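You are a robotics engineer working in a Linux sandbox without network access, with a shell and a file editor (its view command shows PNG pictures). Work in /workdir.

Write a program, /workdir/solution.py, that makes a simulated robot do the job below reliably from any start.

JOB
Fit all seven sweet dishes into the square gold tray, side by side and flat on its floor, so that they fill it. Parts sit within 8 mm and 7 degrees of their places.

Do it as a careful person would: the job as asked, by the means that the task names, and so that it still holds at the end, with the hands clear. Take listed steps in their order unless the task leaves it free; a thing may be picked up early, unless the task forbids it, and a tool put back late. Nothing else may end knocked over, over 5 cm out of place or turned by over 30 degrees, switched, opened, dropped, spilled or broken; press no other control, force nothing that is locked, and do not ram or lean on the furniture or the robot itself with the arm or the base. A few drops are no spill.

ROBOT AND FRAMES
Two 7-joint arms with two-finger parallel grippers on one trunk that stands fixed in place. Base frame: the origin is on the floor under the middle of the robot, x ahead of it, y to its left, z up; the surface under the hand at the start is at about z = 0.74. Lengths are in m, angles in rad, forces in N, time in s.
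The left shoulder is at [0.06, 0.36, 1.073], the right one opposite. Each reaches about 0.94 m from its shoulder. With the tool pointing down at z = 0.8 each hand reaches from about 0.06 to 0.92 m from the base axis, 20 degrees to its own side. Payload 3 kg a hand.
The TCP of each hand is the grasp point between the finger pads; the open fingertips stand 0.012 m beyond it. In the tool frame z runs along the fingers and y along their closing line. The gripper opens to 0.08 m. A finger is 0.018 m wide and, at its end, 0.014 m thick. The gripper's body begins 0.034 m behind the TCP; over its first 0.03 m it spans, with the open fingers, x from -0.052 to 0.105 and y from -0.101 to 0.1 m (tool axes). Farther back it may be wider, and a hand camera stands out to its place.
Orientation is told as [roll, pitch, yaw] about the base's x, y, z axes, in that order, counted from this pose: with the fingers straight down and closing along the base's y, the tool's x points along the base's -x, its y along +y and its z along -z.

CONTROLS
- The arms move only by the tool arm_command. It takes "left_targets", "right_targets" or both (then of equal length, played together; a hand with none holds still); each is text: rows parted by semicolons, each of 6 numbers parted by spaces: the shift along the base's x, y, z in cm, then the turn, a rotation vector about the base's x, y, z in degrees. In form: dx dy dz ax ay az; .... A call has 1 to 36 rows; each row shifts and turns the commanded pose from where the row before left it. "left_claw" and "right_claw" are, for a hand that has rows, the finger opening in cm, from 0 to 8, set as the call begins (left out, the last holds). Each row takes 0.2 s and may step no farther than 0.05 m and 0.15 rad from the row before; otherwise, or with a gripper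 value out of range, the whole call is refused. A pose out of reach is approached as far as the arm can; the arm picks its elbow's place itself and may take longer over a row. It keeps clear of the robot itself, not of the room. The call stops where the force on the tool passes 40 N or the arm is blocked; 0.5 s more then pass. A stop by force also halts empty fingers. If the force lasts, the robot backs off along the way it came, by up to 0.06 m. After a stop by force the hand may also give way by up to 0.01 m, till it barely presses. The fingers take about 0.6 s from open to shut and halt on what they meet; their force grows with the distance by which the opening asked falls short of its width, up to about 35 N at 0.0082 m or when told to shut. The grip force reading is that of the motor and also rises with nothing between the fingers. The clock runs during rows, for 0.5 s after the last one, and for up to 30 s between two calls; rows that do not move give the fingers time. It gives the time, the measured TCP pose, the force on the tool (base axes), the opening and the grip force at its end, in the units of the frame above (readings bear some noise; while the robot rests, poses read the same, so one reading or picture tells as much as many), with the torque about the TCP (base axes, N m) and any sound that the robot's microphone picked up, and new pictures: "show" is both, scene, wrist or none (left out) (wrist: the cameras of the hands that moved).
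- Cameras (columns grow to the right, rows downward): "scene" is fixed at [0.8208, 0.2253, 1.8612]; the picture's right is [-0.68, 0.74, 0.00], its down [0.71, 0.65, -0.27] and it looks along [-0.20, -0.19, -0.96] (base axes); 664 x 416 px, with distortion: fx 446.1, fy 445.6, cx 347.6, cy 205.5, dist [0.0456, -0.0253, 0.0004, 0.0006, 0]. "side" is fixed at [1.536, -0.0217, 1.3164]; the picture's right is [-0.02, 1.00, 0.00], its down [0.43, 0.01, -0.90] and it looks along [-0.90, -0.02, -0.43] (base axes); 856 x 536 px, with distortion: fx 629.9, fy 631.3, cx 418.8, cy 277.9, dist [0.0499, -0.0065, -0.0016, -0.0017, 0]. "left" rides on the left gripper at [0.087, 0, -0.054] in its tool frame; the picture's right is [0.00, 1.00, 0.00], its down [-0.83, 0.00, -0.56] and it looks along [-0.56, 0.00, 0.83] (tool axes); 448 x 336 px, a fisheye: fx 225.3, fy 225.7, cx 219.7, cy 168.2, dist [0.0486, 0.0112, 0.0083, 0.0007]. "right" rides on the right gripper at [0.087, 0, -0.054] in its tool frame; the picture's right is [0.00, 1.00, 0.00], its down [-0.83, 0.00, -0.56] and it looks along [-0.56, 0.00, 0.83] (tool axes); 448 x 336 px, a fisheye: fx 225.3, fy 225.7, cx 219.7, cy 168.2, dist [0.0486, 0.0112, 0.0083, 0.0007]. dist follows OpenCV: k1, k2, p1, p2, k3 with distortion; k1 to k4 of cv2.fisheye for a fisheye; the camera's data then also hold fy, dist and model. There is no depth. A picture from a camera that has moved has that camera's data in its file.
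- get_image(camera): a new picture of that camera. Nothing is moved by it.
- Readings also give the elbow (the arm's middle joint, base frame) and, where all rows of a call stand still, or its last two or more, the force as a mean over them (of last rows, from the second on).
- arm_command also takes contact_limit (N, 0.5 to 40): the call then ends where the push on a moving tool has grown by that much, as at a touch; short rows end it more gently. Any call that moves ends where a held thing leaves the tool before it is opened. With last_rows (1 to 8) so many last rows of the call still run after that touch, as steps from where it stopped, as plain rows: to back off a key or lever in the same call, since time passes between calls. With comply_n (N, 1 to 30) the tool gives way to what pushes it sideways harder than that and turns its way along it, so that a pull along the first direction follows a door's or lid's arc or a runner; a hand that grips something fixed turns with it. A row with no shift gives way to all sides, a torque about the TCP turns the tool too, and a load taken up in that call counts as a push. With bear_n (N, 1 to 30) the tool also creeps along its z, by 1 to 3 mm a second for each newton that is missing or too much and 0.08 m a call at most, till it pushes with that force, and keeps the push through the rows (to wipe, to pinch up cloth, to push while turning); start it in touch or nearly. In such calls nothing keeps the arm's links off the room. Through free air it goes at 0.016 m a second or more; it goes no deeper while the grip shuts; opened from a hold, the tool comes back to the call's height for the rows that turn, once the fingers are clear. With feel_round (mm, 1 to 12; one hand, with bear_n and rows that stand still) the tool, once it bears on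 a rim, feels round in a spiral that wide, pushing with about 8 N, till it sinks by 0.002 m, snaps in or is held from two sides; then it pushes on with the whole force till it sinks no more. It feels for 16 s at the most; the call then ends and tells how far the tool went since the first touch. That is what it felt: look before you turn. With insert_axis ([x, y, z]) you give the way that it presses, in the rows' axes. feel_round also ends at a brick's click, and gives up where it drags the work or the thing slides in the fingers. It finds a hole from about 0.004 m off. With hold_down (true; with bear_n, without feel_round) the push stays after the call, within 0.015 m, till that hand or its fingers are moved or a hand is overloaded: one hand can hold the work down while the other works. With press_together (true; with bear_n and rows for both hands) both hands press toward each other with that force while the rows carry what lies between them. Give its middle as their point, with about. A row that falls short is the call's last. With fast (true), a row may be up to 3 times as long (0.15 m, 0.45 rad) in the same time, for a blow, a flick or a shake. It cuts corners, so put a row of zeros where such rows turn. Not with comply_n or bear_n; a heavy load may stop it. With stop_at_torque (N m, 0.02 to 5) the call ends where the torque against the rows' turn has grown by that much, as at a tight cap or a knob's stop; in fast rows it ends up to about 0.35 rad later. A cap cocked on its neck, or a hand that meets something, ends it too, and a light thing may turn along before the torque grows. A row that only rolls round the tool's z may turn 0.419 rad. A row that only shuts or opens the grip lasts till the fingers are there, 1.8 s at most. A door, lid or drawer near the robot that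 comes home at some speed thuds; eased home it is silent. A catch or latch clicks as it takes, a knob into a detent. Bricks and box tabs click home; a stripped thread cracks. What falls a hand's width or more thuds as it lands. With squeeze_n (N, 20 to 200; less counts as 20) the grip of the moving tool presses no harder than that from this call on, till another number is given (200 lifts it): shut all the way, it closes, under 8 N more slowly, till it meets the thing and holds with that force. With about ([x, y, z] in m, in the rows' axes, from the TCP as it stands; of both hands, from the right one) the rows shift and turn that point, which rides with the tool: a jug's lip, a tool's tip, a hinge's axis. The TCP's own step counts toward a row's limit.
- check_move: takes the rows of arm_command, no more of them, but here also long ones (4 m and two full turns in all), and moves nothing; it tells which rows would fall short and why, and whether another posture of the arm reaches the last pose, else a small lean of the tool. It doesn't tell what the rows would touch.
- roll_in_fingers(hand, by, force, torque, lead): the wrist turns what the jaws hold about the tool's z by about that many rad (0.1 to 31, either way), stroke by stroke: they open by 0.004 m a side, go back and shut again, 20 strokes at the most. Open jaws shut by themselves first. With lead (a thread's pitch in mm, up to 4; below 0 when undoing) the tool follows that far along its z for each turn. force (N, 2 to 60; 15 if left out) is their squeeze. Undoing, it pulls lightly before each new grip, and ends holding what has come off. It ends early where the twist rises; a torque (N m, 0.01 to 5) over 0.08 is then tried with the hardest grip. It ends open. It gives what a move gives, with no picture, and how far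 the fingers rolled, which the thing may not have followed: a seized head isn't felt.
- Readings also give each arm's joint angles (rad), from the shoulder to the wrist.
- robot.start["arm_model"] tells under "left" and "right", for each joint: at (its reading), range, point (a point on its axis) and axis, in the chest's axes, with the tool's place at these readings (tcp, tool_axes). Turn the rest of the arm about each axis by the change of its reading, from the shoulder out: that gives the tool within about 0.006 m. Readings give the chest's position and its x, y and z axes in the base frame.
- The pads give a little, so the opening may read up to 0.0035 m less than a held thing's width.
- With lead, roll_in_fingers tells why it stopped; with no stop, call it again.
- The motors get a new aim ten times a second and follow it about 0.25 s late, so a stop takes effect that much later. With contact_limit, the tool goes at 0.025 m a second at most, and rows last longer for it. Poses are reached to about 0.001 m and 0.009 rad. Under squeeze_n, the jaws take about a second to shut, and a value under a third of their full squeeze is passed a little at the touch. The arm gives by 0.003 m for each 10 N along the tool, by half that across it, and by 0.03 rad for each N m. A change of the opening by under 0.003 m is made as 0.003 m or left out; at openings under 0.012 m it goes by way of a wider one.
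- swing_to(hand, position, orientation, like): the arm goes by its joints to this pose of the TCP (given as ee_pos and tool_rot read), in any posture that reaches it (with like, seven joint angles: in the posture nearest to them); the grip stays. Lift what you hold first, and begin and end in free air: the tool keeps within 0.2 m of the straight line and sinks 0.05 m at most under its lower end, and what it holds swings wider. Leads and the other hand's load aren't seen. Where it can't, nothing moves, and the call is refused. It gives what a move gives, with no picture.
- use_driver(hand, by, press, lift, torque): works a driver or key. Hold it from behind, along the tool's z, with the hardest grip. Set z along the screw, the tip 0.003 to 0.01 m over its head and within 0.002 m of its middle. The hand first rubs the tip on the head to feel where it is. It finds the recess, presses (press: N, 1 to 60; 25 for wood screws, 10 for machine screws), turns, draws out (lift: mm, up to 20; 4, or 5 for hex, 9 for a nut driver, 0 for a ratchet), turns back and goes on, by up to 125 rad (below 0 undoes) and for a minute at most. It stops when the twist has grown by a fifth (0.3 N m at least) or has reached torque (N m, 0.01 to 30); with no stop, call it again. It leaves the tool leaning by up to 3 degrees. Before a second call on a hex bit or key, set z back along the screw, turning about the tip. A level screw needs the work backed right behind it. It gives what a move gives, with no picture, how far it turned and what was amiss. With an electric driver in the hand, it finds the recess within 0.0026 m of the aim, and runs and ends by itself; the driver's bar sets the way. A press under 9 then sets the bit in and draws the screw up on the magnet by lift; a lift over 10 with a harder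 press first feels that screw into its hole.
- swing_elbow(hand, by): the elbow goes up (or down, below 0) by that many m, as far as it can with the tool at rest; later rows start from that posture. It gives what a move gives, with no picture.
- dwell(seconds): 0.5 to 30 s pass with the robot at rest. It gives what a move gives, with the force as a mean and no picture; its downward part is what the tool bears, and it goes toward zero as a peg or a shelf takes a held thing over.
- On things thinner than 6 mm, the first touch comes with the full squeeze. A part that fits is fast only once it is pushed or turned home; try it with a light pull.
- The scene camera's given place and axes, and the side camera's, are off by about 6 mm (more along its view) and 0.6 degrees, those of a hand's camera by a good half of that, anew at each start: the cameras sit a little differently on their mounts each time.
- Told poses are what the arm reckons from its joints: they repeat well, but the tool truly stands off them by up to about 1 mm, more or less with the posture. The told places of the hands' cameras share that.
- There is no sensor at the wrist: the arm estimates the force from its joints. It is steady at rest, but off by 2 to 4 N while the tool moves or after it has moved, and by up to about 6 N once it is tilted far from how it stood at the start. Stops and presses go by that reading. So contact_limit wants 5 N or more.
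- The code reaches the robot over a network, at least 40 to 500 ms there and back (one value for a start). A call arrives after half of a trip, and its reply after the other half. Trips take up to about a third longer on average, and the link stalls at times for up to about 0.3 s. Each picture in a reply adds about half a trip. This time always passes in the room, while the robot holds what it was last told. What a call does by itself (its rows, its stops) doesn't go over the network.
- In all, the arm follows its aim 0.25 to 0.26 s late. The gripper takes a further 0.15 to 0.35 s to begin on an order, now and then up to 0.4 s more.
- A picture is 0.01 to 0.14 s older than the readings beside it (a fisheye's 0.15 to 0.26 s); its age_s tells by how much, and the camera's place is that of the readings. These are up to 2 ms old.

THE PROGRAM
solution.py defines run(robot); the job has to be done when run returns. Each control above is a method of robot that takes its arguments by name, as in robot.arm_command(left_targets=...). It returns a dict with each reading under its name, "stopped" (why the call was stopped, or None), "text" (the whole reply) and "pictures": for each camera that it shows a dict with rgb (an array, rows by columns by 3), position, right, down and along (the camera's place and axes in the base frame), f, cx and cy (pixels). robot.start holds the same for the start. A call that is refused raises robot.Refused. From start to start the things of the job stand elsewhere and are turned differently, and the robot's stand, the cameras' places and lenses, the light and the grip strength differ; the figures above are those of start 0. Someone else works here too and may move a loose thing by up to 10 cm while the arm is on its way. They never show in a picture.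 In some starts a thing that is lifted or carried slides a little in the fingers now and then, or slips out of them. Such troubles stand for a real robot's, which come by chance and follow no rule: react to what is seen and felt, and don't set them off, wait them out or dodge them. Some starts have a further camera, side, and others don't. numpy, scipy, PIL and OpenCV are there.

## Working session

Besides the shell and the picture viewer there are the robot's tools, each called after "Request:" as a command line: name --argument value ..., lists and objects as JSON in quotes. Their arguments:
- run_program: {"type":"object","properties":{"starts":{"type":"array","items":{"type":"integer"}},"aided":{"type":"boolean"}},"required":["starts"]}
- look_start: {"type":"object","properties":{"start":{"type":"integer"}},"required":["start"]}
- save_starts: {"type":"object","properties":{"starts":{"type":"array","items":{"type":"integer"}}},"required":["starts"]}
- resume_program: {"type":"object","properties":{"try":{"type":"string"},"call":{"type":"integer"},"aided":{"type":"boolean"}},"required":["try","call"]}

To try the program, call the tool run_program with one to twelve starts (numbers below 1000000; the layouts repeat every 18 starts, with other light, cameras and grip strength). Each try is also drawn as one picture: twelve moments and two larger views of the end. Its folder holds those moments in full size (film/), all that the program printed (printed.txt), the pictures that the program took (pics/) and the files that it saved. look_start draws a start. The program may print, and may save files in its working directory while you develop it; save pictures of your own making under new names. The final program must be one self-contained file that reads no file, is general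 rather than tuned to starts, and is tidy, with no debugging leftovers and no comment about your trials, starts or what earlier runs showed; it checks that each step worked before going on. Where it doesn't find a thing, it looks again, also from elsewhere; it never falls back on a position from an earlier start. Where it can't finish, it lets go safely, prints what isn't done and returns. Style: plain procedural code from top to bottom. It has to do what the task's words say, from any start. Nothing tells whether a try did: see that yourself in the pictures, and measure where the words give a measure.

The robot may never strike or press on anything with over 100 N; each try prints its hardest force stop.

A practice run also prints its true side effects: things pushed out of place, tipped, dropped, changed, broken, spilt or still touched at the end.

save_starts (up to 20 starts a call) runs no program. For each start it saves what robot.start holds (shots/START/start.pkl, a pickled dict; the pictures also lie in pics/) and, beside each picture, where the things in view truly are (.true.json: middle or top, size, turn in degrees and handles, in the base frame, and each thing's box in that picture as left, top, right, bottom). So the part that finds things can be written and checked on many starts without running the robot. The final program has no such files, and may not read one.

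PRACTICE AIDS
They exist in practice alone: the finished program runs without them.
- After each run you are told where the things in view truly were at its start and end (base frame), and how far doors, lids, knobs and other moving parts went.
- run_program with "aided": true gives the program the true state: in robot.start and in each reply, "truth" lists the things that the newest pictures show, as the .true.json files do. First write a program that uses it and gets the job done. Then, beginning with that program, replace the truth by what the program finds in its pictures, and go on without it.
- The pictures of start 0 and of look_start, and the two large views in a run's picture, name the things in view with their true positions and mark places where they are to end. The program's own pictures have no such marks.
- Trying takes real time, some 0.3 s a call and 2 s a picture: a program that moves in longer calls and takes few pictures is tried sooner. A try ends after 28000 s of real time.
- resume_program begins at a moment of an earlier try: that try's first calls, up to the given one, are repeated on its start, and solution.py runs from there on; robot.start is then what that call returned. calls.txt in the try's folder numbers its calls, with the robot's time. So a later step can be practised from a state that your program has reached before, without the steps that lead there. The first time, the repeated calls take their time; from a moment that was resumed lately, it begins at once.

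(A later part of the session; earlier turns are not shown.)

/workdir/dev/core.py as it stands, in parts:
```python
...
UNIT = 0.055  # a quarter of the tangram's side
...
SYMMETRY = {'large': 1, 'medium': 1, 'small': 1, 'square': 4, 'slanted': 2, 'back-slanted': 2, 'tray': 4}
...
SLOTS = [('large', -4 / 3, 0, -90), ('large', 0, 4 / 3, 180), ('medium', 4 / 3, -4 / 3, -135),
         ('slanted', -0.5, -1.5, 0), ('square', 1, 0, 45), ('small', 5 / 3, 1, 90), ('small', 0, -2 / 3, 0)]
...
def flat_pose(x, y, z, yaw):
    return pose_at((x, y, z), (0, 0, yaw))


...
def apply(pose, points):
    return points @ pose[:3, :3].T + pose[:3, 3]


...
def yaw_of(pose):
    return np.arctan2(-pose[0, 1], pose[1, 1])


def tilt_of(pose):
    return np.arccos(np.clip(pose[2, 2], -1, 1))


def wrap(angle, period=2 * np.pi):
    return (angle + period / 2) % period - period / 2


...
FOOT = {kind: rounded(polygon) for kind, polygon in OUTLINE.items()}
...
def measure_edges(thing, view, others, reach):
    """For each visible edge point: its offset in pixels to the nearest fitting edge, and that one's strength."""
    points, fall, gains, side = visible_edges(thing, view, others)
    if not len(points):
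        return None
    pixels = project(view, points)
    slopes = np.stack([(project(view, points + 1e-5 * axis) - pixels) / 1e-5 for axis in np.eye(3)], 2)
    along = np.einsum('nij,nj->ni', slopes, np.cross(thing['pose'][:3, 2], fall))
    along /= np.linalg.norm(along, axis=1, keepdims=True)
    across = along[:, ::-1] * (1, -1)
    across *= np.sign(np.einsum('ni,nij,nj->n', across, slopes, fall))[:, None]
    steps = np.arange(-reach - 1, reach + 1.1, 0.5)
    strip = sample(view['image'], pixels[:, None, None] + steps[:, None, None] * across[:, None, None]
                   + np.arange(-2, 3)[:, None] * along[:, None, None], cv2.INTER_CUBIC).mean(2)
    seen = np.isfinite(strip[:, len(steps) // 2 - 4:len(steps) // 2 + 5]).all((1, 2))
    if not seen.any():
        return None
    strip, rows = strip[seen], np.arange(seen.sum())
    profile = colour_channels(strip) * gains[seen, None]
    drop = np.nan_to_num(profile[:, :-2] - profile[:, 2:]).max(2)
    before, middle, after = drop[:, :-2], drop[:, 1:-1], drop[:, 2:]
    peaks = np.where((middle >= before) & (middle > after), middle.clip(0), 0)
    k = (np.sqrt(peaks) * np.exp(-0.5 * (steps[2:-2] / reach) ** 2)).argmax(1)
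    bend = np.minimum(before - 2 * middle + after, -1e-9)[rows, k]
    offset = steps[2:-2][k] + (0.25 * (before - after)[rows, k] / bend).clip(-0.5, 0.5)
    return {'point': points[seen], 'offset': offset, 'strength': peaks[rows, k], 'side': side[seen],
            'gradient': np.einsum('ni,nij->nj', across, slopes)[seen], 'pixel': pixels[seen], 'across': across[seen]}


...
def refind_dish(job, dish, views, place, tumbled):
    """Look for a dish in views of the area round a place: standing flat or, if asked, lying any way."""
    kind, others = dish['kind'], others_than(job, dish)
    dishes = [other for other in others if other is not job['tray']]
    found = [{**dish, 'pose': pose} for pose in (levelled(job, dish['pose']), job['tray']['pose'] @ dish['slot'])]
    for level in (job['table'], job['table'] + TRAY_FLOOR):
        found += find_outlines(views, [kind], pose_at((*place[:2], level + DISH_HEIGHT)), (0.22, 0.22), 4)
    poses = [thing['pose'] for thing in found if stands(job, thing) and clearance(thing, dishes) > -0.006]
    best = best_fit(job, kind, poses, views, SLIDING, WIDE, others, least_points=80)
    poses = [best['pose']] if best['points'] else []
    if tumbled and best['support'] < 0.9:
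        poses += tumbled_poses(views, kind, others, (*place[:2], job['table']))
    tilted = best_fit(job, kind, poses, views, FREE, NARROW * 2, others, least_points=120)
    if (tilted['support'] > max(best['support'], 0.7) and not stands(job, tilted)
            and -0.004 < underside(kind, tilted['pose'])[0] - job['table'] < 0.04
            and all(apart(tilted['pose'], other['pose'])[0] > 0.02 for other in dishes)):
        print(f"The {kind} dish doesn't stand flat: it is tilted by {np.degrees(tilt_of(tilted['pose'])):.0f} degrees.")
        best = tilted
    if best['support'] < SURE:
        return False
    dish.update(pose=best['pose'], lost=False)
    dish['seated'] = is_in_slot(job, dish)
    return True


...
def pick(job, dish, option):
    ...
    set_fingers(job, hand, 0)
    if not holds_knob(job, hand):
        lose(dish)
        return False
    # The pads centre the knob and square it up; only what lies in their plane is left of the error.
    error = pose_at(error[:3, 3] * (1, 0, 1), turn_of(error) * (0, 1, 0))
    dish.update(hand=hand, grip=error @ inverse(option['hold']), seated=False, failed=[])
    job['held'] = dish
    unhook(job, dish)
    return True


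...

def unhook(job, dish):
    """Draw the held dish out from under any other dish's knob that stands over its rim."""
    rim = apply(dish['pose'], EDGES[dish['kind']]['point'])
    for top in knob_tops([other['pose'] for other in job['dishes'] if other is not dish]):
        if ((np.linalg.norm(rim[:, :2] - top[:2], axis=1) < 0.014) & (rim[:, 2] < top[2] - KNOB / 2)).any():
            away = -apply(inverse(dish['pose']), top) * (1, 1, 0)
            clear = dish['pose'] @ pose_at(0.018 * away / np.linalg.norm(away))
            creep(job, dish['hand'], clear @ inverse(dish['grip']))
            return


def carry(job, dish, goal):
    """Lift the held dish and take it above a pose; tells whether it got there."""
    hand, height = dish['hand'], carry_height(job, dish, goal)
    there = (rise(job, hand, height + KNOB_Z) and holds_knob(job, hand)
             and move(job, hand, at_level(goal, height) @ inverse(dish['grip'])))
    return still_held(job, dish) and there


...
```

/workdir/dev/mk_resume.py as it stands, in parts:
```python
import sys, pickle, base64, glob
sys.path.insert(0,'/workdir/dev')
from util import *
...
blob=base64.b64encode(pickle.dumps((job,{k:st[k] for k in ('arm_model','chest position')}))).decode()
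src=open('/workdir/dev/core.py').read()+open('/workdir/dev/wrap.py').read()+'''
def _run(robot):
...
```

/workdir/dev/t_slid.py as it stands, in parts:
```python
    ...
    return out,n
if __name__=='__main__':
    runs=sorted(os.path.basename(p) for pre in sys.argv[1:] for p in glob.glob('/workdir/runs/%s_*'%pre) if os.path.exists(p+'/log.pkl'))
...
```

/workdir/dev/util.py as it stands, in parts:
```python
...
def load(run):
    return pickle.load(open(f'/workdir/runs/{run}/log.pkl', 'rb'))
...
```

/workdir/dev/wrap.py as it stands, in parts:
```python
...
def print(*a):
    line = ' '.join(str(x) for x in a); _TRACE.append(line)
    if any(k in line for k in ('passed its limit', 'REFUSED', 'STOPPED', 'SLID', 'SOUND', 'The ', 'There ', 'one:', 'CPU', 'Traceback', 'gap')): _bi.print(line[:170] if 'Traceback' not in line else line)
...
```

View /workdir/runs/019_start32/film.png

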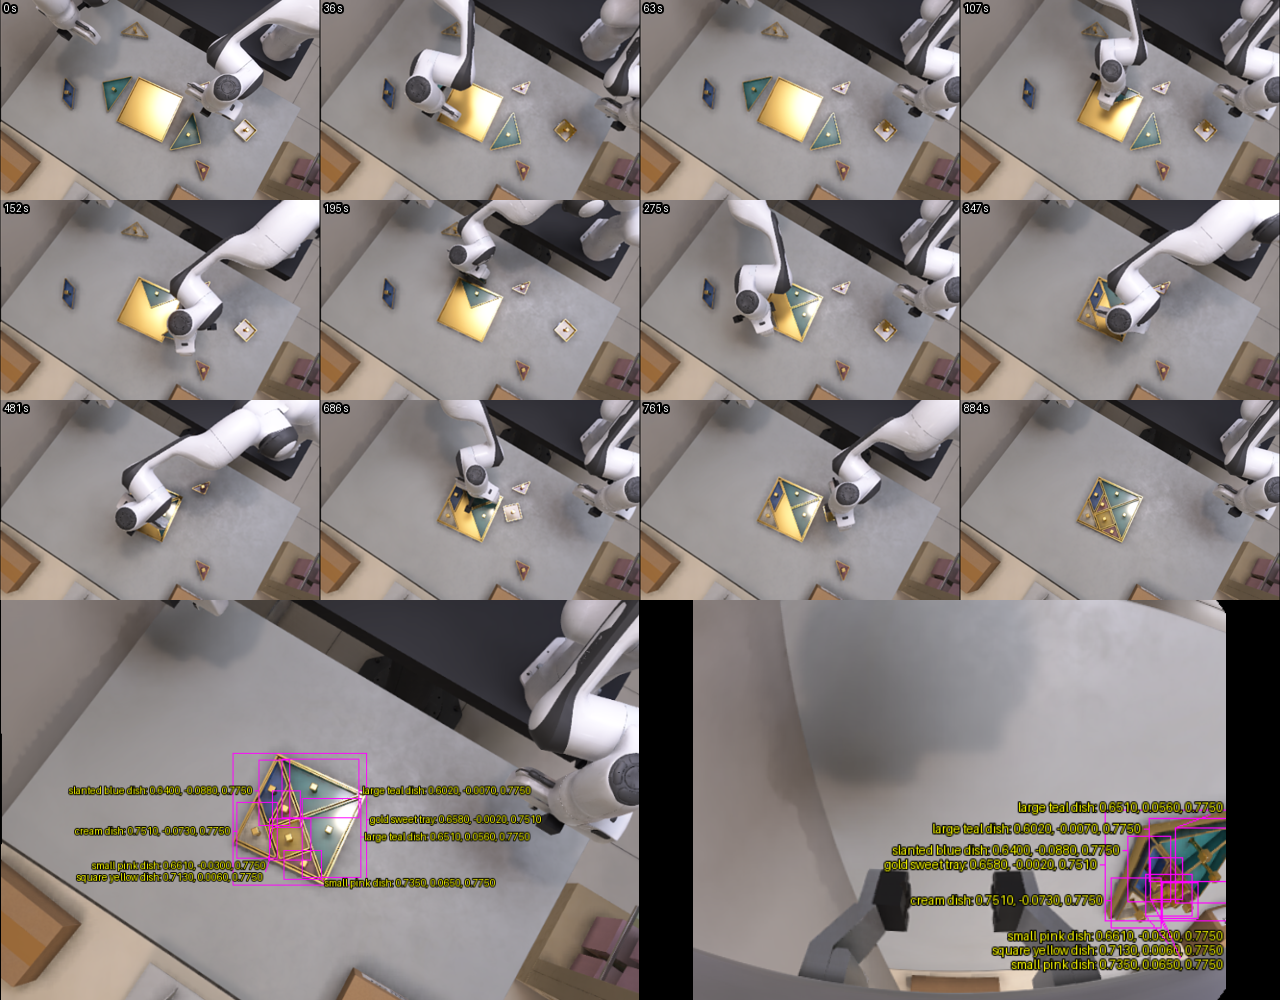

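```bash
cd /workdir; ls runs/019_start32/pics | head -20; cat > /tmp/m.py <<'E'
import pickle, numpy as np, cv2
L=pickle.load(open('/workdir/runs/019_start32/log.pkl','rb'))
ims=[cv2.resize(L[i]['view']['rgb'],None,fx=1.0,fy=1.0) for i in (0,1,2,4,5,6)]
im=np.vstack([np.hstack(ims[:3]),np.hstack(ims[3:])])
cv2.imwrite('/workdir/view/unhook.png',im[:,:,::-1])
for i in (0,1,2):
    for t in L[i]['truth'] or []:
        if isinstance(t,dict) and ('square' in t.get('name','') or 'large' in t.get('name','')): print(i,t)
E
python3 /tmp/m.py | cut -c1-260; grep -n "" runs/017_start32/trace.txt | tail -60 | cut -c1-170
```

```text
311_right.json
311_right.png
318_right.json
318_right.png
325_right.json
325_right.png
331_right.json
331_right.png
337_right.json
337_right.png
345_right.json
345_right.png
349_right.json
349_right.png
352_right.json
352_right.png
356_right.json
356_right.png
359_right.json
359_right.png
0 {'name': 'large teal dish', 'centre': [0.651, 0.055, 0.775], 'size': [0.201, 0.106, 0.054], 'yaw': -172.0, 'tilt': 0, 'foot_top_z': [0.748, 0.802]}
0 {'name': 'large teal dish', 'centre': [0.6, -0.011, 0.775], 'size': [0.201, 0.106, 0.054], 'yaw': -83.0, 'tilt': 0, 'foot_top_z': [0.748, 0.802]}
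0 {'name': 'square yellow dish', 'centre': [0.602, 0.021, 0.8], 'size': [0.076, 0.076, 0.054], 'yaw': 79.0, 'tilt': 27, 'foot_top_z': [0.753, 0.847]}
1 {'name': 'large teal dish', 'centre': [0.657, 0.056, 0.775], 'size': [0.201, 0.106, 0.054], 'yaw': -173.0, 'tilt': 0, 'foot_top_z': [0.748, 0.802]}
1 {'name': 'large teal dish', 'centre': [0.44, -0.023, 0.863], 'size': [0.201, 0.106, 0.054], 'yaw': -154.0, 'tilt': 30, 'foot_top_z': [0.786, 0.94]}
1 {'name': 'square yellow dish', 'centre': [0.485, -0.024, 0.872], 'size': [0.076, 0.076, 0.054], 'yaw': 0.0, 'tilt': 1, 'foot_top_z': [0.844, 0.899]}
2 {'name': 'large teal dish', 'centre': [0.657, 0.056, 0.775], 'size': [0.201, 0.106, 0.054], 'yaw': -173.0, 'tilt': 0, 'foot_top_z': [0.748, 0.802]}
2 {'name': 'large teal dish', 'centre': [0.533, 0.207, 0.838], 'size': [0.201, 0.106, 0.054], 'yaw': 161.0, 'tilt': 30, 'foot_top_z': [0.76, 0.916]}
2 {'name': 'square yellow dish', 'centre': [0.565, 0.175, 0.847], 'size': [0.076, 0.076, 0.054], 'yaw': -45.0, 'tilt': 1, 'foot_top_z': [0.819, 0.875]}
131:  look 57 views_of left t 453.9
132:  look 58 views_of left t 457.7
133:  look 59 views_of left t 478.9
134:  look 60 views_of left t 482.5
135:  look 61 views_of left t 486.5
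136:  look 62 views_of left t 490.4
137:  look 63 views_of left t 494.9
138:  look 64 views_of left t 500.0
139:  look 65 views_of left t 503.9
140:The square dish is seen tilted by 29 degrees.
141:search 36.2s square True (0.6109 0.0314 0.7761 yaw 169.2 tilt 29.3) sup 0.75
142:choose_grasp 0.0s square options 285 right q 3.0 cost 2.9 pitch 10 lean 21 spin -7
143:  look 66 pick right t 524.7
144:    confirm square True 0.83 n 110 d [-1.6  0.1  0.4] -0.3
145:  move right t 528.7 ok err [-0.1  0.  -0.1] 0.10 deg at [0.5949, 0.0141, 0.8199] F [0.0, -0.2, 3.3] w 0.032 
146:  look 67 put_down right t 535.9
147:    grip square 0.76 n 106 starts 63 d [1.  0.2 0.5] [-0.4 -1.5  0.2] SLID
148:  move right t 546.5 FAILED err [ 0.6  0.2 24.1] 0.07 deg at [0.4868, -0.0245, 0.8126] F [2.6, -1.1, -2.2] w 0.0156 ["stopped in row 30 (right hand): the force on the
149:  look 68 put_down right t 550.9
150:    grip square 0.75 n 111 starts 63 d [ 0.2  0.1 -0.4] [-0.1 -0.  -0. ] 
151:  move right t 559.6 FAILED err [ 0.5  0.2 24.4] 0.44 deg at [0.5661, 0.1744, 0.8125] F [2.7, -0.2, 0.8] w 0.0156 ["stopped in row 22 (right hand): the force on the t
152:  look 69 put_down right t 564.4
153:    grip square 0.78 n 108 starts 63 d [-2.8  0.1  1. ] [-0.   2.2 -0.2] SLID
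154:  move right t 572.6 FAILED err [ 0.3  0.1 41.6] 0.28 deg at [0.484, -0.104, 0.8311] F [1.5, -0.8, -1.4] w 0.0156 ["stopped in row 15 (right hand): the force on the t
155:  look 70 put_down right t 576.3
156:    grip square 0.75 n 119 starts 63 d [ 0.3  0.1 -0. ] [-0.1  0.1  0. ] 
157:  move right t 584.7 FAILED err [ 0.4 -0.4 31.4] 0.55 deg at [0.5242, -0.1848, 0.8209] F [2.6, -1.4, -1.9] w 0.0156 ["stopped in row 19 (right hand): the force on the
158:  move right t 587.8 FAILED err [-0.2 -0.6 30.2] 0.27 deg at [0.5243, -0.185, 0.82] F [1.7, -1.6, -0.8] w 0.0156 ["stopped in row 4 (right hand): the force on the too
159:put_down 7.9s square
160:  look 71 let_go right t 590.9
161:    confirm square False 0.21 n 189 d [0. 0. 0.] 0.0
162:    confirm large False 0.13 n 147 d [0. 0. 0.] -0.0
163:The large dish is no longer seen in its place in the tray.
164:bring 10.4s === square seated False lost True (0.5251 -0.1852 0.7397 yaw 44.8 tilt 0.0)
165:  look 72 views_of right t 597.5
166:  look 73 views_of right t 602.1
167:  look 74 views_of right t 615.0
168:  look 75 views_of right t 618.8
169:  look 76 views_of right t 622.6
170:  look 77 views_of right t 626.5
171:  look 78 views_of right t 631.1
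172:  look 79 views_of right t 635.7
173:  look 80 views_of right t 639.6
174:  look 81 views_of right t 662.9
175:  look 82 views_of right t 666.6
176:  look 83 views_of right t 670.3
177:  look 84 views_of right t 674.2
178:  look 85 views_of right t 679.4
179:  look 86 views_of right t 684.1
180:  look 87 views_of right t 688.7
181:  look 88 views_of right t 710.5
182:  look 89 views_of right t 714.4
183:  look 90 views_of right t 718.5
184:  look 91 views_of right t 722.3
185:  look 92 views_of right t 726.9
186:  look 93 views_of right t 732.0
187:  look 94 views_of right t 735.8
188:search 80.1s large False (0.5830 -0.0102 0.7477 yaw -82.6 tilt 0.0) sup 0.24
189:Not done: the large dish is not found. Dishes not in their places: large, square, small, small.
190:CPU 164 s elbow (-0.3549, 1.5)
```

View /workdir/view/unhook.png

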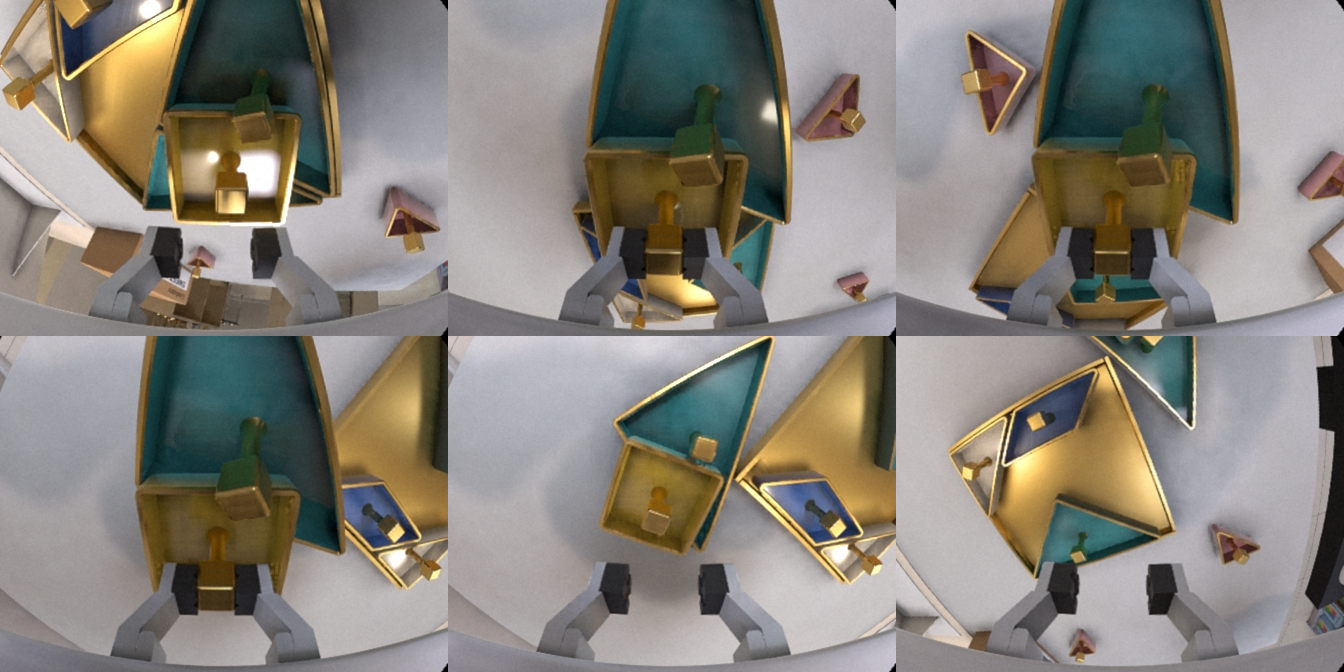

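```bash
cd /workdir; cp dev/core.py dev/core_v5.py; python3 - <<'E'
import re
s=open('dev/core.py').read()
a=s.index('def unhook(job, dish):'); b=s.index('def carry(job, dish, goal):')
s=s[:a]+s[b:]
s=s.replace("    unhook(job, dish)\n","")
s=s.replace("""            'gradient': np.einsum('ni,nij->nj', across, slopes)[seen], 'pixel': pixels[seen], 'across': across[seen]}""","""            'gradient': np.einsum('ni,nij->nj', across, slopes)[seen]}""")
s=s.replace("""        print(f"The {kind} dish doesn't stand flat: it is tilted by {np.degrees(tilt_of(tilted['pose'])):.0f} degrees.")""","""        print(f"The {kind} dish is seen leaning or lying on something.")""")
open('dev/core.py','w').write(s)
E
diff dev/core_v5.py dev/core.py | head -50; cp dev/core.py solution.py; python3 -c "import solution"; python3 -m pyflakes solution.py 2>&1 | head; awk 'length>120' solution.py | wc -l; grep -n -i "truth\|open(\|pickle\|debug\|trial" solution.py
```

```text
491c491
<             'gradient': np.einsum('ni,nij->nj', across, slopes)[seen], 'pixel': pixels[seen], 'across': across[seen]}
---
>             'gradient': np.einsum('ni,nij->nj', across, slopes)[seen]}
954c954
<         print(f"The {kind} dish doesn't stand flat: it is tilted by {np.degrees(tilt_of(tilted['pose'])):.0f} degrees.")
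---
>         print(f"The {kind} dish is seen leaning or lying on something.")
1197d1196
<     unhook(job, dish)
1210,1220d1208
< 
< 
< def unhook(job, dish):
<     """Draw the held dish out from under any other dish's knob that stands over its rim."""
<     rim = apply(dish['pose'], EDGES[dish['kind']]['point'])
<     for top in knob_tops([other['pose'] for other in job['dishes'] if other is not dish]):
<         if ((np.linalg.norm(rim[:, :2] - top[:2], axis=1) < 0.014) & (rim[:, 2] < top[2] - KNOB / 2)).any():
<             away = -apply(inverse(dish['pose']), top) * (1, 1, 0)
<             clear = dish['pose'] @ pose_at(0.018 * away / np.linalg.norm(away))
<             creep(job, dish['hand'], clear @ inverse(dish['grip']))
<             return
python3.13: No module named pyflakes
0
```

Request:
run_program --starts '[201,202,203,204,205,206,207,208,209,210,211,212]'

```text
start 201: the program ran to its end; ended at 367 s after 196 calls; force stops 0; side effects: none; picture: runs/020_start201/film.png
truly, at the start (base frame, m): gold sweet tray middle [0.539, 0.05, 0.751], turned 176.0 degrees; large teal dish middle [0.499, 0.267, 0.767], turned -6.0 degrees; large teal dish middle [0.611, -0.151, 0.767], turned -178.0 degrees; cream dish middle [0.344, -0.227, 0.767], turned -152.0 degrees; slanted blue dish middle [0.6, -0.403, 0.767], turned -16.0 degrees; small pink dish middle [0.74, 0.378, 0.767], turned 165.0 degrees; square yellow dish middle [0.585, 0.483, 0.767], turned 0.0 degrees; small pink dish middle [0.469, 0.444, 0.767], turned 126.0 degrees; sweet set carton middle [0.9, 0.47, 0.79], turned -87.0 degrees
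truly, at the end (base frame, m): gold sweet tray middle [0.539, 0.05, 0.751], turned 176.0 degrees; large teal dish middle [0.482, 0.054, 0.775], turned -94.0 degrees; large teal dish middle [0.534, -0.007, 0.775], turned -3.0 degrees; cream dish middle [0.628, 0.126, 0.775], turned -49.0 degrees; slanted blue dish middle [0.62, 0.016, 0.775], turned 86.0 degrees; small pink dish middle [0.568, 0.048, 0.775], turned 87.0 degrees; square yellow dish middle [0.542, 0.106, 0.775], turned -139.0 degrees; small pink dish middle [0.488, 0.138, 0.775], turned 176.0 degrees
Done: all seven dishes lie flat in the tray, side by side.

start 202: the program ran to its end; ended at 330 s after 199 calls; force stops 0; side effects: none; picture: runs/020_start202/film.png
truly, at the start (base frame, m): gold sweet tray middle [0.606, -0.074, 0.751], turned -90.0 degrees; large teal dish middle [0.557, 0.131, 0.767], turned 4.0 degrees; large teal dish middle [0.586, -0.274, 0.767], turned -179.0 degrees; cream dish middle [0.471, -0.429, 0.767], turned 64.0 degrees; slanted blue dish middle [0.855, -0.305, 0.767], turned 70.0 degrees; small pink dish middle [0.714, 0.258, 0.767], turned 82.0 degrees; square yellow dish middle [0.723, 0.4, 0.767], turned -102.0 degrees; small pink dish middle [0.54, 0.335, 0.767], turned 134.0 degrees
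truly, at the end (base frame, m): gold sweet tray middle [0.606, -0.074, 0.751], turned -90.0 degrees; large teal dish middle [0.606, -0.016, 0.775], turned 180.0 degrees; large teal dish middle [0.548, -0.074, 0.775], turned -90.0 degrees; cream dish middle [0.688, -0.158, 0.775], turned -135.0 degrees; slanted blue dish middle [0.578, -0.158, 0.775], turned 179.0 degrees; small pink dish middle [0.604, -0.104, 0.775], turned 0.0 degrees; square yellow dish middle [0.661, -0.075, 0.775], turned 135.0 degrees; small pink dish middle [0.69, -0.018, 0.775], turned 90.0 degrees
Done: all seven dishes lie flat in the tray, side by side.

start 203: the program ran to its end; ended at 389 s after 211 calls; force stops 0; side effects: none; picture: runs/020_start203/film.png
truly, at the start (base frame, m): gold sweet tray middle [0.516, 0.107, 0.751], turned 11.0 degrees; large teal dish middle [0.654, 0.329, 0.767], turned -9.0 degrees; large teal dish middle [0.677, -0.128, 0.767], turned 173.0 degrees; cream dish middle [0.461, -0.301, 0.767], turned -111.0 degrees; slanted blue dish middle [0.638, -0.238, 0.767], turned 2.0 degrees; small pink dish middle [0.739, 0.487, 0.767], turned 73.0 degrees; square yellow dish middle [0.579, 0.55, 0.767], turned 90.0 degrees; small pink dish middle [0.465, 0.495, 0.767], turned 55.0 degrees
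truly, at the end (base frame, m): gold sweet tray middle [0.516, 0.107, 0.751], turned 11.0 degrees; large teal dish middle [0.504, 0.163, 0.775], turned -169.0 degrees; large teal dish middle [0.459, 0.095, 0.775], turned -79.0 degrees; cream dish middle [0.613, 0.041, 0.775], turned -124.0 degrees; slanted blue dish middle [0.505, 0.019, 0.775], turned 11.0 degrees; small pink dish middle [0.588, 0.179, 0.775], turned 101.0 degrees; square yellow dish middle [0.57, 0.119, 0.775], turned -34.0 degrees; small pink dish middle [0.522, 0.079, 0.775], turned 11.0 degrees
The large dish slipped out of the fingers.
Done: all seven dishes lie flat in the tray, side by side.

start 204: the program ran to its end; ended at 359 s after 196 calls; force stops 0; side effects: none; picture: runs/020_start204/film.png
truly, at the start (base frame, m): gold sweet tray middle [0.627, 0.113, 0.751], turned -1.0 degrees; large teal dish middle [0.562, 0.345, 0.767], turned 5.0 degrees; large teal dish middle [0.536, -0.1, 0.767], turned 165.0 degrees; cream dish middle [0.458, -0.308, 0.767], turned 139.0 degrees; slanted blue dish middle [0.697, -0.302, 0.767], turned -73.0 degrees; small pink dish middle [0.715, 0.365, 0.767], turned 55.0 degrees; square yellow dish middle [0.704, 0.551, 0.767], turned 28.0 degrees; small pink dish middle [0.531, 0.571, 0.767], turned 116.0 degrees
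truly, at the end (base frame, m): gold sweet tray middle [0.627, 0.113, 0.751], turned -1.0 degrees; large teal dish middle [0.627, 0.171, 0.775], turned 179.0 degrees; large teal dish middle [0.57, 0.115, 0.775], turned -90.0 degrees; cream dish middle [0.71, 0.03, 0.775], turned -136.0 degrees; slanted blue dish middle [0.599, 0.03, 0.775], turned -1.0 degrees; small pink dish middle [0.713, 0.168, 0.775], turned 90.0 degrees; square yellow dish middle [0.682, 0.113, 0.775], turned -46.0 degrees; small pink dish middle [0.625, 0.085, 0.775], turned 0.0 degrees
Done: all seven dishes lie flat in the tray, side by side.

start 205: the program ran to its end; ended at 416 s after 245 calls; force stops 0; side effects: none; picture: runs/020_start205/film.png
truly, at the start (base frame, m): gold sweet tray middle [0.677, 0.056, 0.751], turned -101.0 degrees; large teal dish middle [0.643, 0.305, 0.767], turned 7.0 degrees; large teal dish middle [0.751, -0.174, 0.767], turned 177.0 degrees; cream dish middle [0.582, -0.358, 0.767], turned 74.0 degrees; slanted blue dish middle [0.811, -0.325, 0.767], turned -117.0 degrees; small pink dish middle [0.641, 0.452, 0.767], turned 35.0 degrees; square yellow dish middle [0.511, 0.53, 0.767], turned 69.0 degrees; small pink dish middle [0.366, 0.262, 0.767], turned 103.0 degrees
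truly, at the end (base frame, m): gold sweet tray middle [0.677, 0.056, 0.751], turned -101.0 degrees; large teal dish middle [0.689, 0.112, 0.775], turned 169.0 degrees; large teal dish middle [0.621, 0.068, 0.775], turned -101.0 degrees; cream dish middle [0.743, -0.041, 0.775], turned -146.0 degrees; slanted blue dish middle [0.634, -0.021, 0.775], turned -12.0 degrees; small pink dish middle [0.771, 0.095, 0.775], turned 79.0 degrees; square yellow dish middle [0.732, 0.045, 0.775], turned -56.0 degrees; small pink dish middle [0.671, 0.029, 0.775], turned -11.0 degrees
Done: all seven dishes lie flat in the tray, side by side.

start 206: the program ran to its end; ended at 340 s after 209 calls; force stops 0; side effects: none; picture: runs/020_start206/film.png
truly, at the start (base frame, m): gold sweet tray middle [0.639, -0.004, 0.751], turned -85.0 degrees; large teal dish middle [0.617, 0.211, 0.767], turned -4.0 degrees; large teal dish middle [0.595, -0.21, 0.767], turned 175.0 degrees; cream dish middle [0.449, -0.423, 0.767], turned -119.0 degrees; slanted blue dish middle [0.806, -0.402, 0.767], turned -49.0 degrees; small pink dish middle [0.822, 0.182, 0.767], turned 91.0 degrees; square yellow dish middle [0.522, 0.474, 0.767], turned 123.0 degrees; small pink dish middle [0.442, 0.189, 0.767], turned 118.0 degrees
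truly, at the end (base frame, m): gold sweet tray middle [0.639, -0.004, 0.751], turned -85.0 degrees; large teal dish middle [0.633, 0.053, 0.775], turned -175.0 degrees; large teal dish middle [0.581, -0.009, 0.775], turned -85.0 degrees; cream dish middle [0.728, -0.079, 0.775], turned -130.0 degrees; slanted blue dish middle [0.618, -0.091, 0.775], turned 5.0 degrees; small pink dish middle [0.641, -0.033, 0.775], turned 5.0 degrees; square yellow dish middle [0.694, 0.0, 0.775], turned 140.0 degrees; small pink dish middle [0.718, 0.06, 0.775], turned 95.0 degrees
The large dish is no longer seen where it was.
Done: all seven dishes lie flat in the tray, side by side.

start 207: the program ran to its end; ended at 371 s after 210 calls; force stops 0; side effects: none; picture: runs/020_start207/film.png
truly, at the start (base frame, m): gold sweet tray middle [0.536, 0.054, 0.751], turned 82.0 degrees; large teal dish middle [0.638, 0.304, 0.767], turned -2.0 degrees; large teal dish middle [0.504, -0.193, 0.767], turned -157.0 degrees; cream dish middle [0.569, -0.377, 0.767], turned 132.0 degrees; slanted blue dish middle [0.772, -0.401, 0.767], turned 178.0 degrees; small pink dish middle [0.747, 0.45, 0.767], turned -9.0 degrees; square yellow dish middle [0.612, 0.452, 0.767], turned 32.0 degrees; small pink dish middle [0.415, 0.465, 0.767], turned 47.0 degrees
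truly, at the end (base frame, m): gold sweet tray middle [0.536, 0.054, 0.751], turned 82.0 degrees; large teal dish middle [0.543, 0.111, 0.775], turned 172.0 degrees; large teal dish middle [0.479, 0.063, 0.775], turned -98.0 degrees; cream dish middle [0.607, -0.04, 0.775], turned -143.0 degrees; slanted blue dish middle [0.498, -0.026, 0.775], turned -8.0 degrees; small pink dish middle [0.533, 0.025, 0.775], turned -7.0 degrees; square yellow dish middle [0.591, 0.047, 0.775], turned 37.0 degrees; small pink dish middle [0.629, 0.099, 0.775], turned 82.0 degrees
The large dish is no longer seen where it was.
Done: all seven dishes lie flat in the tray, side by side.

start 208: the program ran to its end; ended at 335 s after 197 calls; force stops 0; side effects: none; picture: runs/020_start208/film.png
truly, at the start (base frame, m): gold sweet tray middle [0.591, -0.061, 0.751], turned -176.0 degrees; large teal dish middle [0.573, 0.146, 0.767], turned -6.0 degrees; large teal dish middle [0.546, -0.289, 0.767], turned 173.0 degrees; cream dish middle [0.446, -0.464, 0.767], turned -165.0 degrees; slanted blue dish middle [0.717, -0.482, 0.767], turned -121.0 degrees; small pink dish middle [0.716, 0.22, 0.767], turned 87.0 degrees; square yellow dish middle [0.677, 0.431, 0.767], turned 145.0 degrees; small pink dish middle [0.554, 0.305, 0.767], turned -41.0 degrees
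truly, at the end (base frame, m): gold sweet tray middle [0.591, -0.061, 0.751], turned -176.0 degrees; large teal dish middle [0.586, -0.003, 0.775], turned -176.0 degrees; large teal dish middle [0.534, -0.063, 0.775], turned -86.0 degrees; cream dish middle [0.679, -0.137, 0.775], turned -131.0 degrees; slanted blue dish middle [0.569, -0.146, 0.775], turned -176.0 degrees; small pink dish middle [0.672, 0.001, 0.775], turned 94.0 degrees; square yellow dish middle [0.645, -0.056, 0.775], turned 49.0 degrees; small pink dish middle [0.592, -0.089, 0.775], turned 4.0 degrees
Done: all seven dishes lie flat in the tray, side by side.

start 209: the program ran to its end; ended at 306 s after 197 calls; force stops 0; side effects: none; picture: runs/020_start209/film.png
truly, at the start (base frame, m): gold sweet tray middle [0.653, -0.014, 0.751], turned -85.0 degrees; large teal dish middle [0.627, 0.206, 0.767], turned 9.0 degrees; large teal dish middle [0.704, -0.231, 0.767], turned 5.0 degrees; cream dish middle [0.514, -0.398, 0.767], turned 168.0 degrees; slanted blue dish middle [0.716, -0.403, 0.767], turned 40.0 degrees; small pink dish middle [0.855, 0.199, 0.767], turned 76.0 degrees; square yellow dish middle [0.744, 0.429, 0.767], turned 151.0 degrees; small pink dish middle [0.601, 0.343, 0.767], turned 8.0 degrees
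truly, at the end (base frame, m): gold sweet tray middle [0.653, -0.014, 0.751], turned -85.0 degrees; large teal dish middle [0.649, 0.044, 0.775], turned -176.0 degrees; large teal dish middle [0.596, -0.018, 0.775], turned -85.0 degrees; cream dish middle [0.743, -0.09, 0.775], turned -131.0 degrees; slanted blue dish middle [0.632, -0.099, 0.775], turned 4.0 degrees; small pink dish middle [0.654, -0.042, 0.775], turned 5.0 degrees; square yellow dish middle [0.708, -0.009, 0.775], turned 139.0 degrees; small pink dish middle [0.733, 0.048, 0.775], turned 94.0 degrees
Done: all seven dishes lie flat in the tray, side by side.

start 210: the program ran to its end; ended at 329 s after 208 calls; force stops 0; side effects: none; picture: runs/020_start210/film.png
truly, at the start (base frame, m): gold sweet tray middle [0.639, 0.047, 0.751], turned -174.0 degrees; large teal dish middle [0.656, 0.256, 0.767], turned 2.0 degrees; large teal dish middle [0.641, -0.173, 0.767], turned -2.0 degrees; cream dish middle [0.59, -0.362, 0.767], turned 73.0 degrees; slanted blue dish middle [0.874, -0.167, 0.767], turned -131.0 degrees; small pink dish middle [0.799, 0.372, 0.767], turned 102.0 degrees; square yellow dish middle [0.537, 0.52, 0.767], turned -41.0 degrees; small pink dish middle [0.544, 0.362, 0.767], turned -3.0 degrees; sweet set carton middle [0.95, 0.47, 0.79], turned -87.0 degrees
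truly, at the end (base frame, m): gold sweet tray middle [0.639, 0.047, 0.751], turned -174.0 degrees; large teal dish middle [0.633, 0.103, 0.775], turned -174.0 degrees; large teal dish middle [0.583, 0.041, 0.775], turned -84.0 degrees; cream dish middle [0.731, -0.026, 0.775], turned -129.0 degrees; slanted blue dish middle [0.62, -0.039, 0.775], turned -174.0 degrees; small pink dish middle [0.717, 0.112, 0.775], turned 96.0 degrees; square yellow dish middle [0.694, 0.053, 0.775], turned -128.0 degrees; small pink dish middle [0.643, 0.018, 0.775], turned 6.0 degrees
The large dish is no longer seen where it was.
Done: all seven dishes lie flat in the tray, side by side.

start 211: the program ran to its end; ended at 407 s after 197 calls; force stops 0; side effects: none; picture: runs/020_start211/film.png
truly, at the start (base frame, m): gold sweet tray middle [0.666, -0.023, 0.751], turned -90.0 degrees; large teal dish middle [0.52, 0.18, 0.767], turned -9.0 degrees; large teal dish middle [0.541, -0.281, 0.767], turned 172.0 degrees; cream dish middle [0.637, -0.45, 0.767], turned -139.0 degrees; slanted blue dish middle [0.843, -0.246, 0.767], turned -100.0 degrees; small pink dish middle [0.75, 0.239, 0.767], turned 74.0 degrees; square yellow dish middle [0.69, 0.416, 0.767], turned -92.0 degrees; small pink dish middle [0.52, 0.352, 0.767], turned 114.0 degrees
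truly, at the end (base frame, m): gold sweet tray middle [0.666, -0.023, 0.751], turned -90.0 degrees; large teal dish middle [0.666, 0.034, 0.775], turned 180.0 degrees; large teal dish middle [0.608, -0.02, 0.775], turned -90.0 degrees; cream dish middle [0.747, -0.106, 0.775], turned -136.0 degrees; slanted blue dish middle [0.636, -0.107, 0.775], turned -1.0 degrees; small pink dish middle [0.663, -0.051, 0.775], turned 0.0 degrees; square yellow dish middle [0.72, -0.023, 0.775], turned 135.0 degrees; small pink dish middle [0.751, 0.033, 0.775], turned 90.0 degrees
Done: all seven dishes lie flat in the tray, side by side.

start 212: the program ran to its end; ended at 345 s after 211 calls; force stops 0; side effects: none; picture: runs/020_start212/film.png
truly, at the start (base frame, m): gold sweet tray middle [0.658, -0.002, 0.751], turned -83.0 degrees; large teal dish middle [0.667, 0.228, 0.767], turned 0.0 degrees; large teal dish middle [0.673, -0.209, 0.767], turned 179.0 degrees; cream dish middle [0.359, -0.28, 0.767], turned 113.0 degrees; slanted blue dish middle [0.802, -0.366, 0.767], turned -150.0 degrees; small pink dish middle [0.756, 0.351, 0.767], turned 52.0 degrees; square yellow dish middle [0.507, 0.423, 0.767], turned 167.0 degrees; small pink dish middle [0.447, 0.159, 0.767], turned -37.0 degrees; sweet set carton middle [0.95, 0.42, 0.79], turned -87.0 degrees
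truly, at the end (base frame, m): gold sweet tray middle [0.658, -0.002, 0.751], turned -83.0 degrees; large teal dish middle [0.65, 0.055, 0.775], turned -173.0 degrees; large teal dish middle [0.601, -0.009, 0.775], turned -82.0 degrees; cream dish middle [0.751, -0.074, 0.775], turned -128.0 degrees; slanted blue dish middle [0.642, -0.088, 0.775], turned -173.0 degrees; small pink dish middle [0.735, 0.065, 0.775], turned 98.0 degrees; square yellow dish middle [0.713, 0.006, 0.775], turned 53.0 degrees; small pink dish middle [0.662, -0.031, 0.775], turned 7.0 degrees
The square dish is no longer seen where it was.
Done: all seven dishes lie flat in the tray, side by side.
```

```bash
cd /workdir; ls runs/020_start203 runs/020_start203/film; ls dev; cat runs/020_start203/printed.txt
```

```text
runs/020_start203:
calls.txt
film
film.png
pics
printed.txt
solution.py

runs/020_start203/film:
00_0s.png
01_17s.png
02_43s.png
03_64s.png
04_94s.png
05_116s.png
06_149s.png
07_178s.png
08_223s.png
09_266s.png
10_334s.png
11_389s.png
basic.py
cal.pkl
cases_014.pkl
core.py
core_v1.py
core_v2.py
core_v3.py
core_v4.py
core_v5.py
det0.py
epi.py
exp1.py
exp_elbow.py
fit0.pkl
fit0.py
hook_drop.py
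hook_tip.py
lib0.py
m2.py
mk_resume.py
mont.py
r.py
rings_016.pkl
t16.py
t16b.py
t16c.py
t_cal.py
t_cal2.py
t_conf.py
t_drop.py
t_fp.py
t_grip.py
t_grip2.py
t_grip3.py
t_grip4.py
t_grip5.py
t_group.py
t_insp.py
t_insp2.py
t_obst.py
t_obst2.py
t_off.py
t_ov.py
t_place.py
t_place2.py
t_ring.py
t_slid.py
t_spot.py
t_sq.py
t_track.py
t_tray.py
t_tumble.py
t_wall.py
tumble.py
util.py
wrap.py
z.py
The large dish slipped out of the fingers.
Done: all seven dishes lie flat in the tray, side by side.
```

View /workdir/runs/020_start203/film.png

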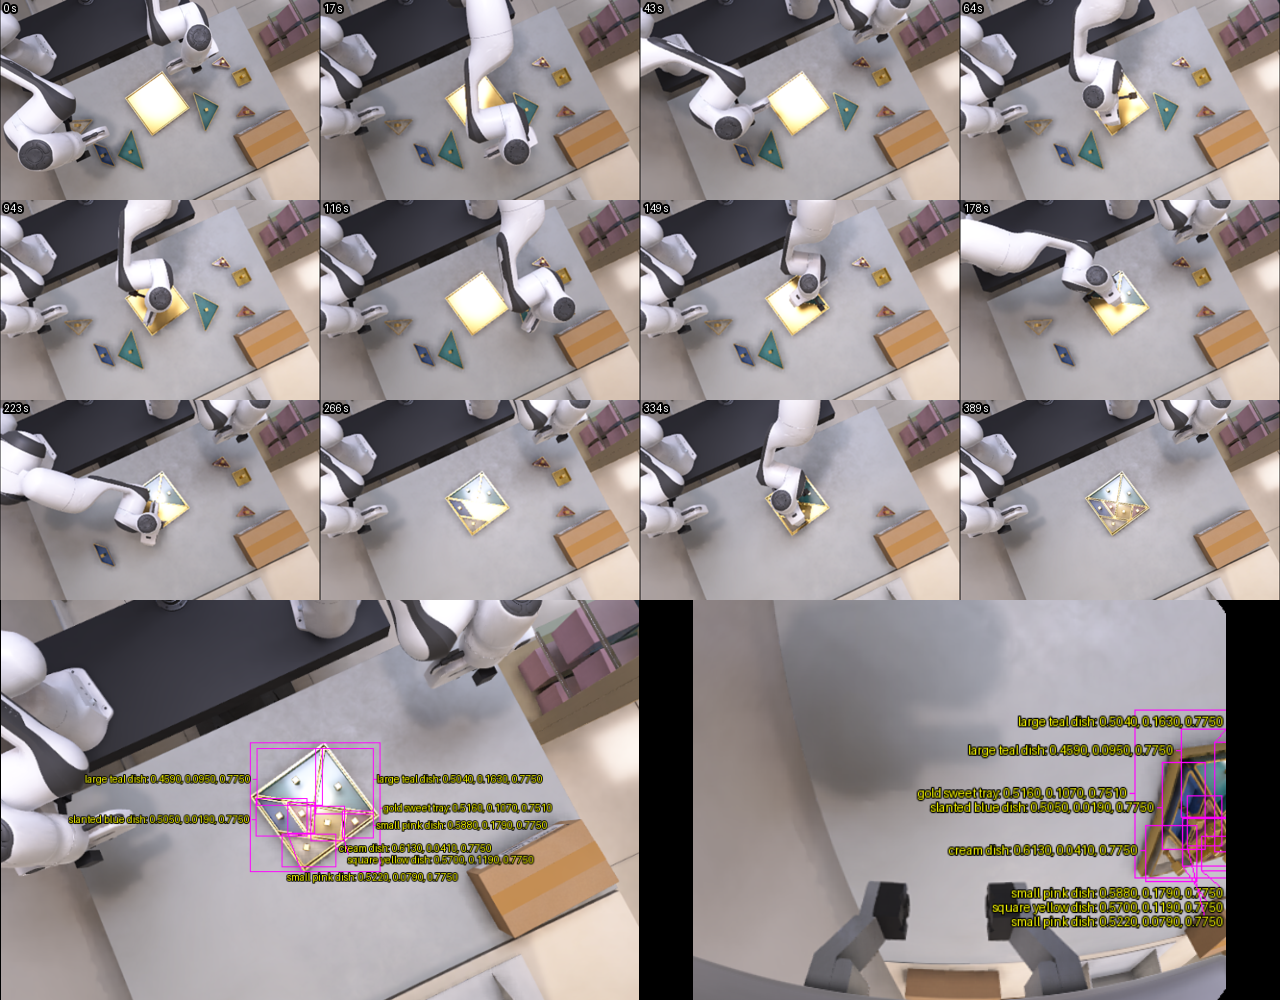

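```bash
cd /workdir; cat > dev/measure.py <<'E'
import sys; sys.path.insert(0,'/workdir/dev')
import numpy as np, itertools
from core import *
# rows: start | tray x y yaw | large, large, medium, slanted, then small/square/small in the order told (x y yaw each)
def check(line):
    v=[float(x) for x in line.replace('|',' ').split()]
    start,tray,rest=int(v[0]),v[1:4],np.reshape(v[4:],(-1,3))
    kinds=['large','large','medium','slanted','small','square','small']
    T=flat_pose(tray[0],tray[1],0,np.radians(tray[2])); best=None
    for mirror,q in itertools.product((1,-1),range(4)):
        errs=[]
        for kind,(x,y,yaw) in zip(kinds,rest):
            c=[]
            for k,sx,sy,syaw in SLOTS:
                if k!=kind: continue
                P=T@flat_pose(0,0,0,q*np.pi/2)@flat_pose(mirror*sx*UNIT,sy*UNIT,0,mirror*np.radians(syaw))
                f=FOOT[kind]; mid=(f.min(0)+f.max(0))/2
                p=apply(P,np.array([*mid,0]))
                c.append((1000*np.hypot(p[0]-x,p[1]-y),abs(np.degrees(wrap(np.radians(yaw)-yaw_of(P),2*np.pi/SYMMETRY[kind])))))
            errs.append(min(c))
        errs=np.array(errs)
        if best is None or errs[:,0].sum()<best[:,0].sum(): best=errs
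    print(start,'mm',np.round(best[:,0],1),'deg',np.round(best[:,1]))
    return best
if __name__=='__main__':
    a=np.vstack([check(l) for l in sys.stdin if l.strip()]); print('max',a.max(0),'median',np.median(a,0))
E
cat > dev/ends_020.txt <<'E'
201 | .539 .05 176 | .482 .054 -94 .534 -.007 -3 .628 .126 -49 .62 .016 86 .568 .048 87 .542 .106 -139 .488 .138 176
202 | .606 -.074 -90 | .606 -.016 180 .548 -.074 -90 .688 -.158 -135 .578 -.158 179 .604 -.104 0 .661 -.075 135 .69 -.018 90
203 | .516 .107 11 | .504 .163 -169 .459 .095 -79 .613 .041 -124 .505 .019 11 .588 .179 101 .57 .119 -34 .522 .079 11
204 | .627 .113 -1 | .627 .171 179 .57 .115 -90 .71 .03 -136 .599 .03 -1 .713 .168 90 .682 .113 -46 .625 .085 0
205 | .677 .056 -101 | .689 .112 169 .621 .068 -101 .743 -.041 -146 .634 -.021 -12 .771 .095 79 .732 .045 -56 .671 .029 -11
206 | .639 -.004 -85 | .633 .053 -175 .581 -.009 -85 .728 -.079 -130 .618 -.091 5 .641 -.033 5 .694 0 140 .718 .06 95
207 | .536 .054 82 | .543 .111 172 .479 .063 -98 .607 -.04 -143 .498 -.026 -8 .533 .025 -7 .591 .047 37 .629 .099 82
208 | .591 -.061 -176 | .586 -.003 -176 .534 -.063 -86 .679 -.137 -131 .569 -.146 -176 .672 .001 94 .645 -.056 49 .592 -.089 4
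209 | .653 -.014 -85 | .649 .044 -176 .596 -.018 -85 .743 -.09 -131 .632 -.099 4 .654 -.042 5 .708 -.009 139 .733 .048 94
210 | .639 .047 -174 | .633 .103 -174 .583 .041 -84 .731 -.026 -129 .62 -.039 -174 .717 .112 96 .694 .053 -128 .643 .018 6
211 | .666 -.023 -90 | .666 .034 180 .608 -.02 -90 .747 -.106 -136 .636 -.107 -1 .663 -.051 0 .72 -.023 135 .751 .033 90
212 | .658 -.002 -83 | .65 .055 -173 .601 -.009 -82 .751 -.074 -128 .642 -.088 -173 .735 .065 98 .713 .006 53 .662 -.031 7
E
python3 dev/measure.py < dev/ends_020.txt
python3 - <<'E'
import cv2, glob, numpy as np
ims=[]
for s in range(201,213):
    f=cv2.imread(sorted(glob.glob(f'/workdir/runs/020_start{s}/film/*.png'))[-1])
    f=cv2.resize(f,(480,300)); cv2.putText(f,str(s),(5,20),0,0.7,(0,255,255),2); ims.append(f)
cv2.imwrite('/workdir/view/ends020.png',np.vstack([np.hstack(ims[i:i+3]) for i in range(0,12,3)]))
E
```

```text
201 mm [1.  1.5 1.8 1.  0.5 1.4 2.1] deg [0. 1. 0. 0. 1. 0. 0.]
202 mm [1.9 1.9 2.3 1.6 2.4 1.  1.1] deg [0. 0. 0. 1. 0. 0. 0.]
203 mm [1.6 2.3 1.8 1.8 2.1 1.5 0.5] deg [0. 0. 0. 0. 0. 0. 0.]
204 mm [2.1 1.4 2.7 1.4 2.1 1.  1.6] deg [0. 1. 0. 0. 1. 0. 1.]
205 mm [1.6 1.6 1.8 1.3 1.7 1.1 1.2] deg [0. 0. 0. 1. 0. 0. 0.]
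206 mm [1.6 2.1 0.9 2.5 0.7 0.8 2. ] deg [0. 0. 0. 0. 0. 0. 0.]
207 mm [1.7 1.9 2.2 2.2 1.2 0.8 3.4] deg [0. 0. 0. 0. 1. 0. 0.]
208 mm [2.3 2.2 0.8 0.8 1.9 1.5 1.1] deg [0. 0. 0. 0. 0. 0. 0.]
209 mm [2.3 1.4 2.3 0.9 1.6 0.3 1.5] deg [1. 0. 1. 1. 0. 1. 1.]
210 mm [0.2 0.2 2.2 1.1 1.7 0.4 1.2] deg [0. 0. 0. 0. 0. 1. 0.]
211 mm [0.9 3.5 1.5 2.9 3.1 1.  1.7] deg [0. 0. 1. 1. 0. 0. 0.]
212 mm [1.8 1.3 2.1 1.5 2.3 1.4 0.8] deg [0. 1. 0. 0. 1. 1. 0.]
max [3.54908735 1.        ] median [1.57699140e+00 6.36110936e-15]
```

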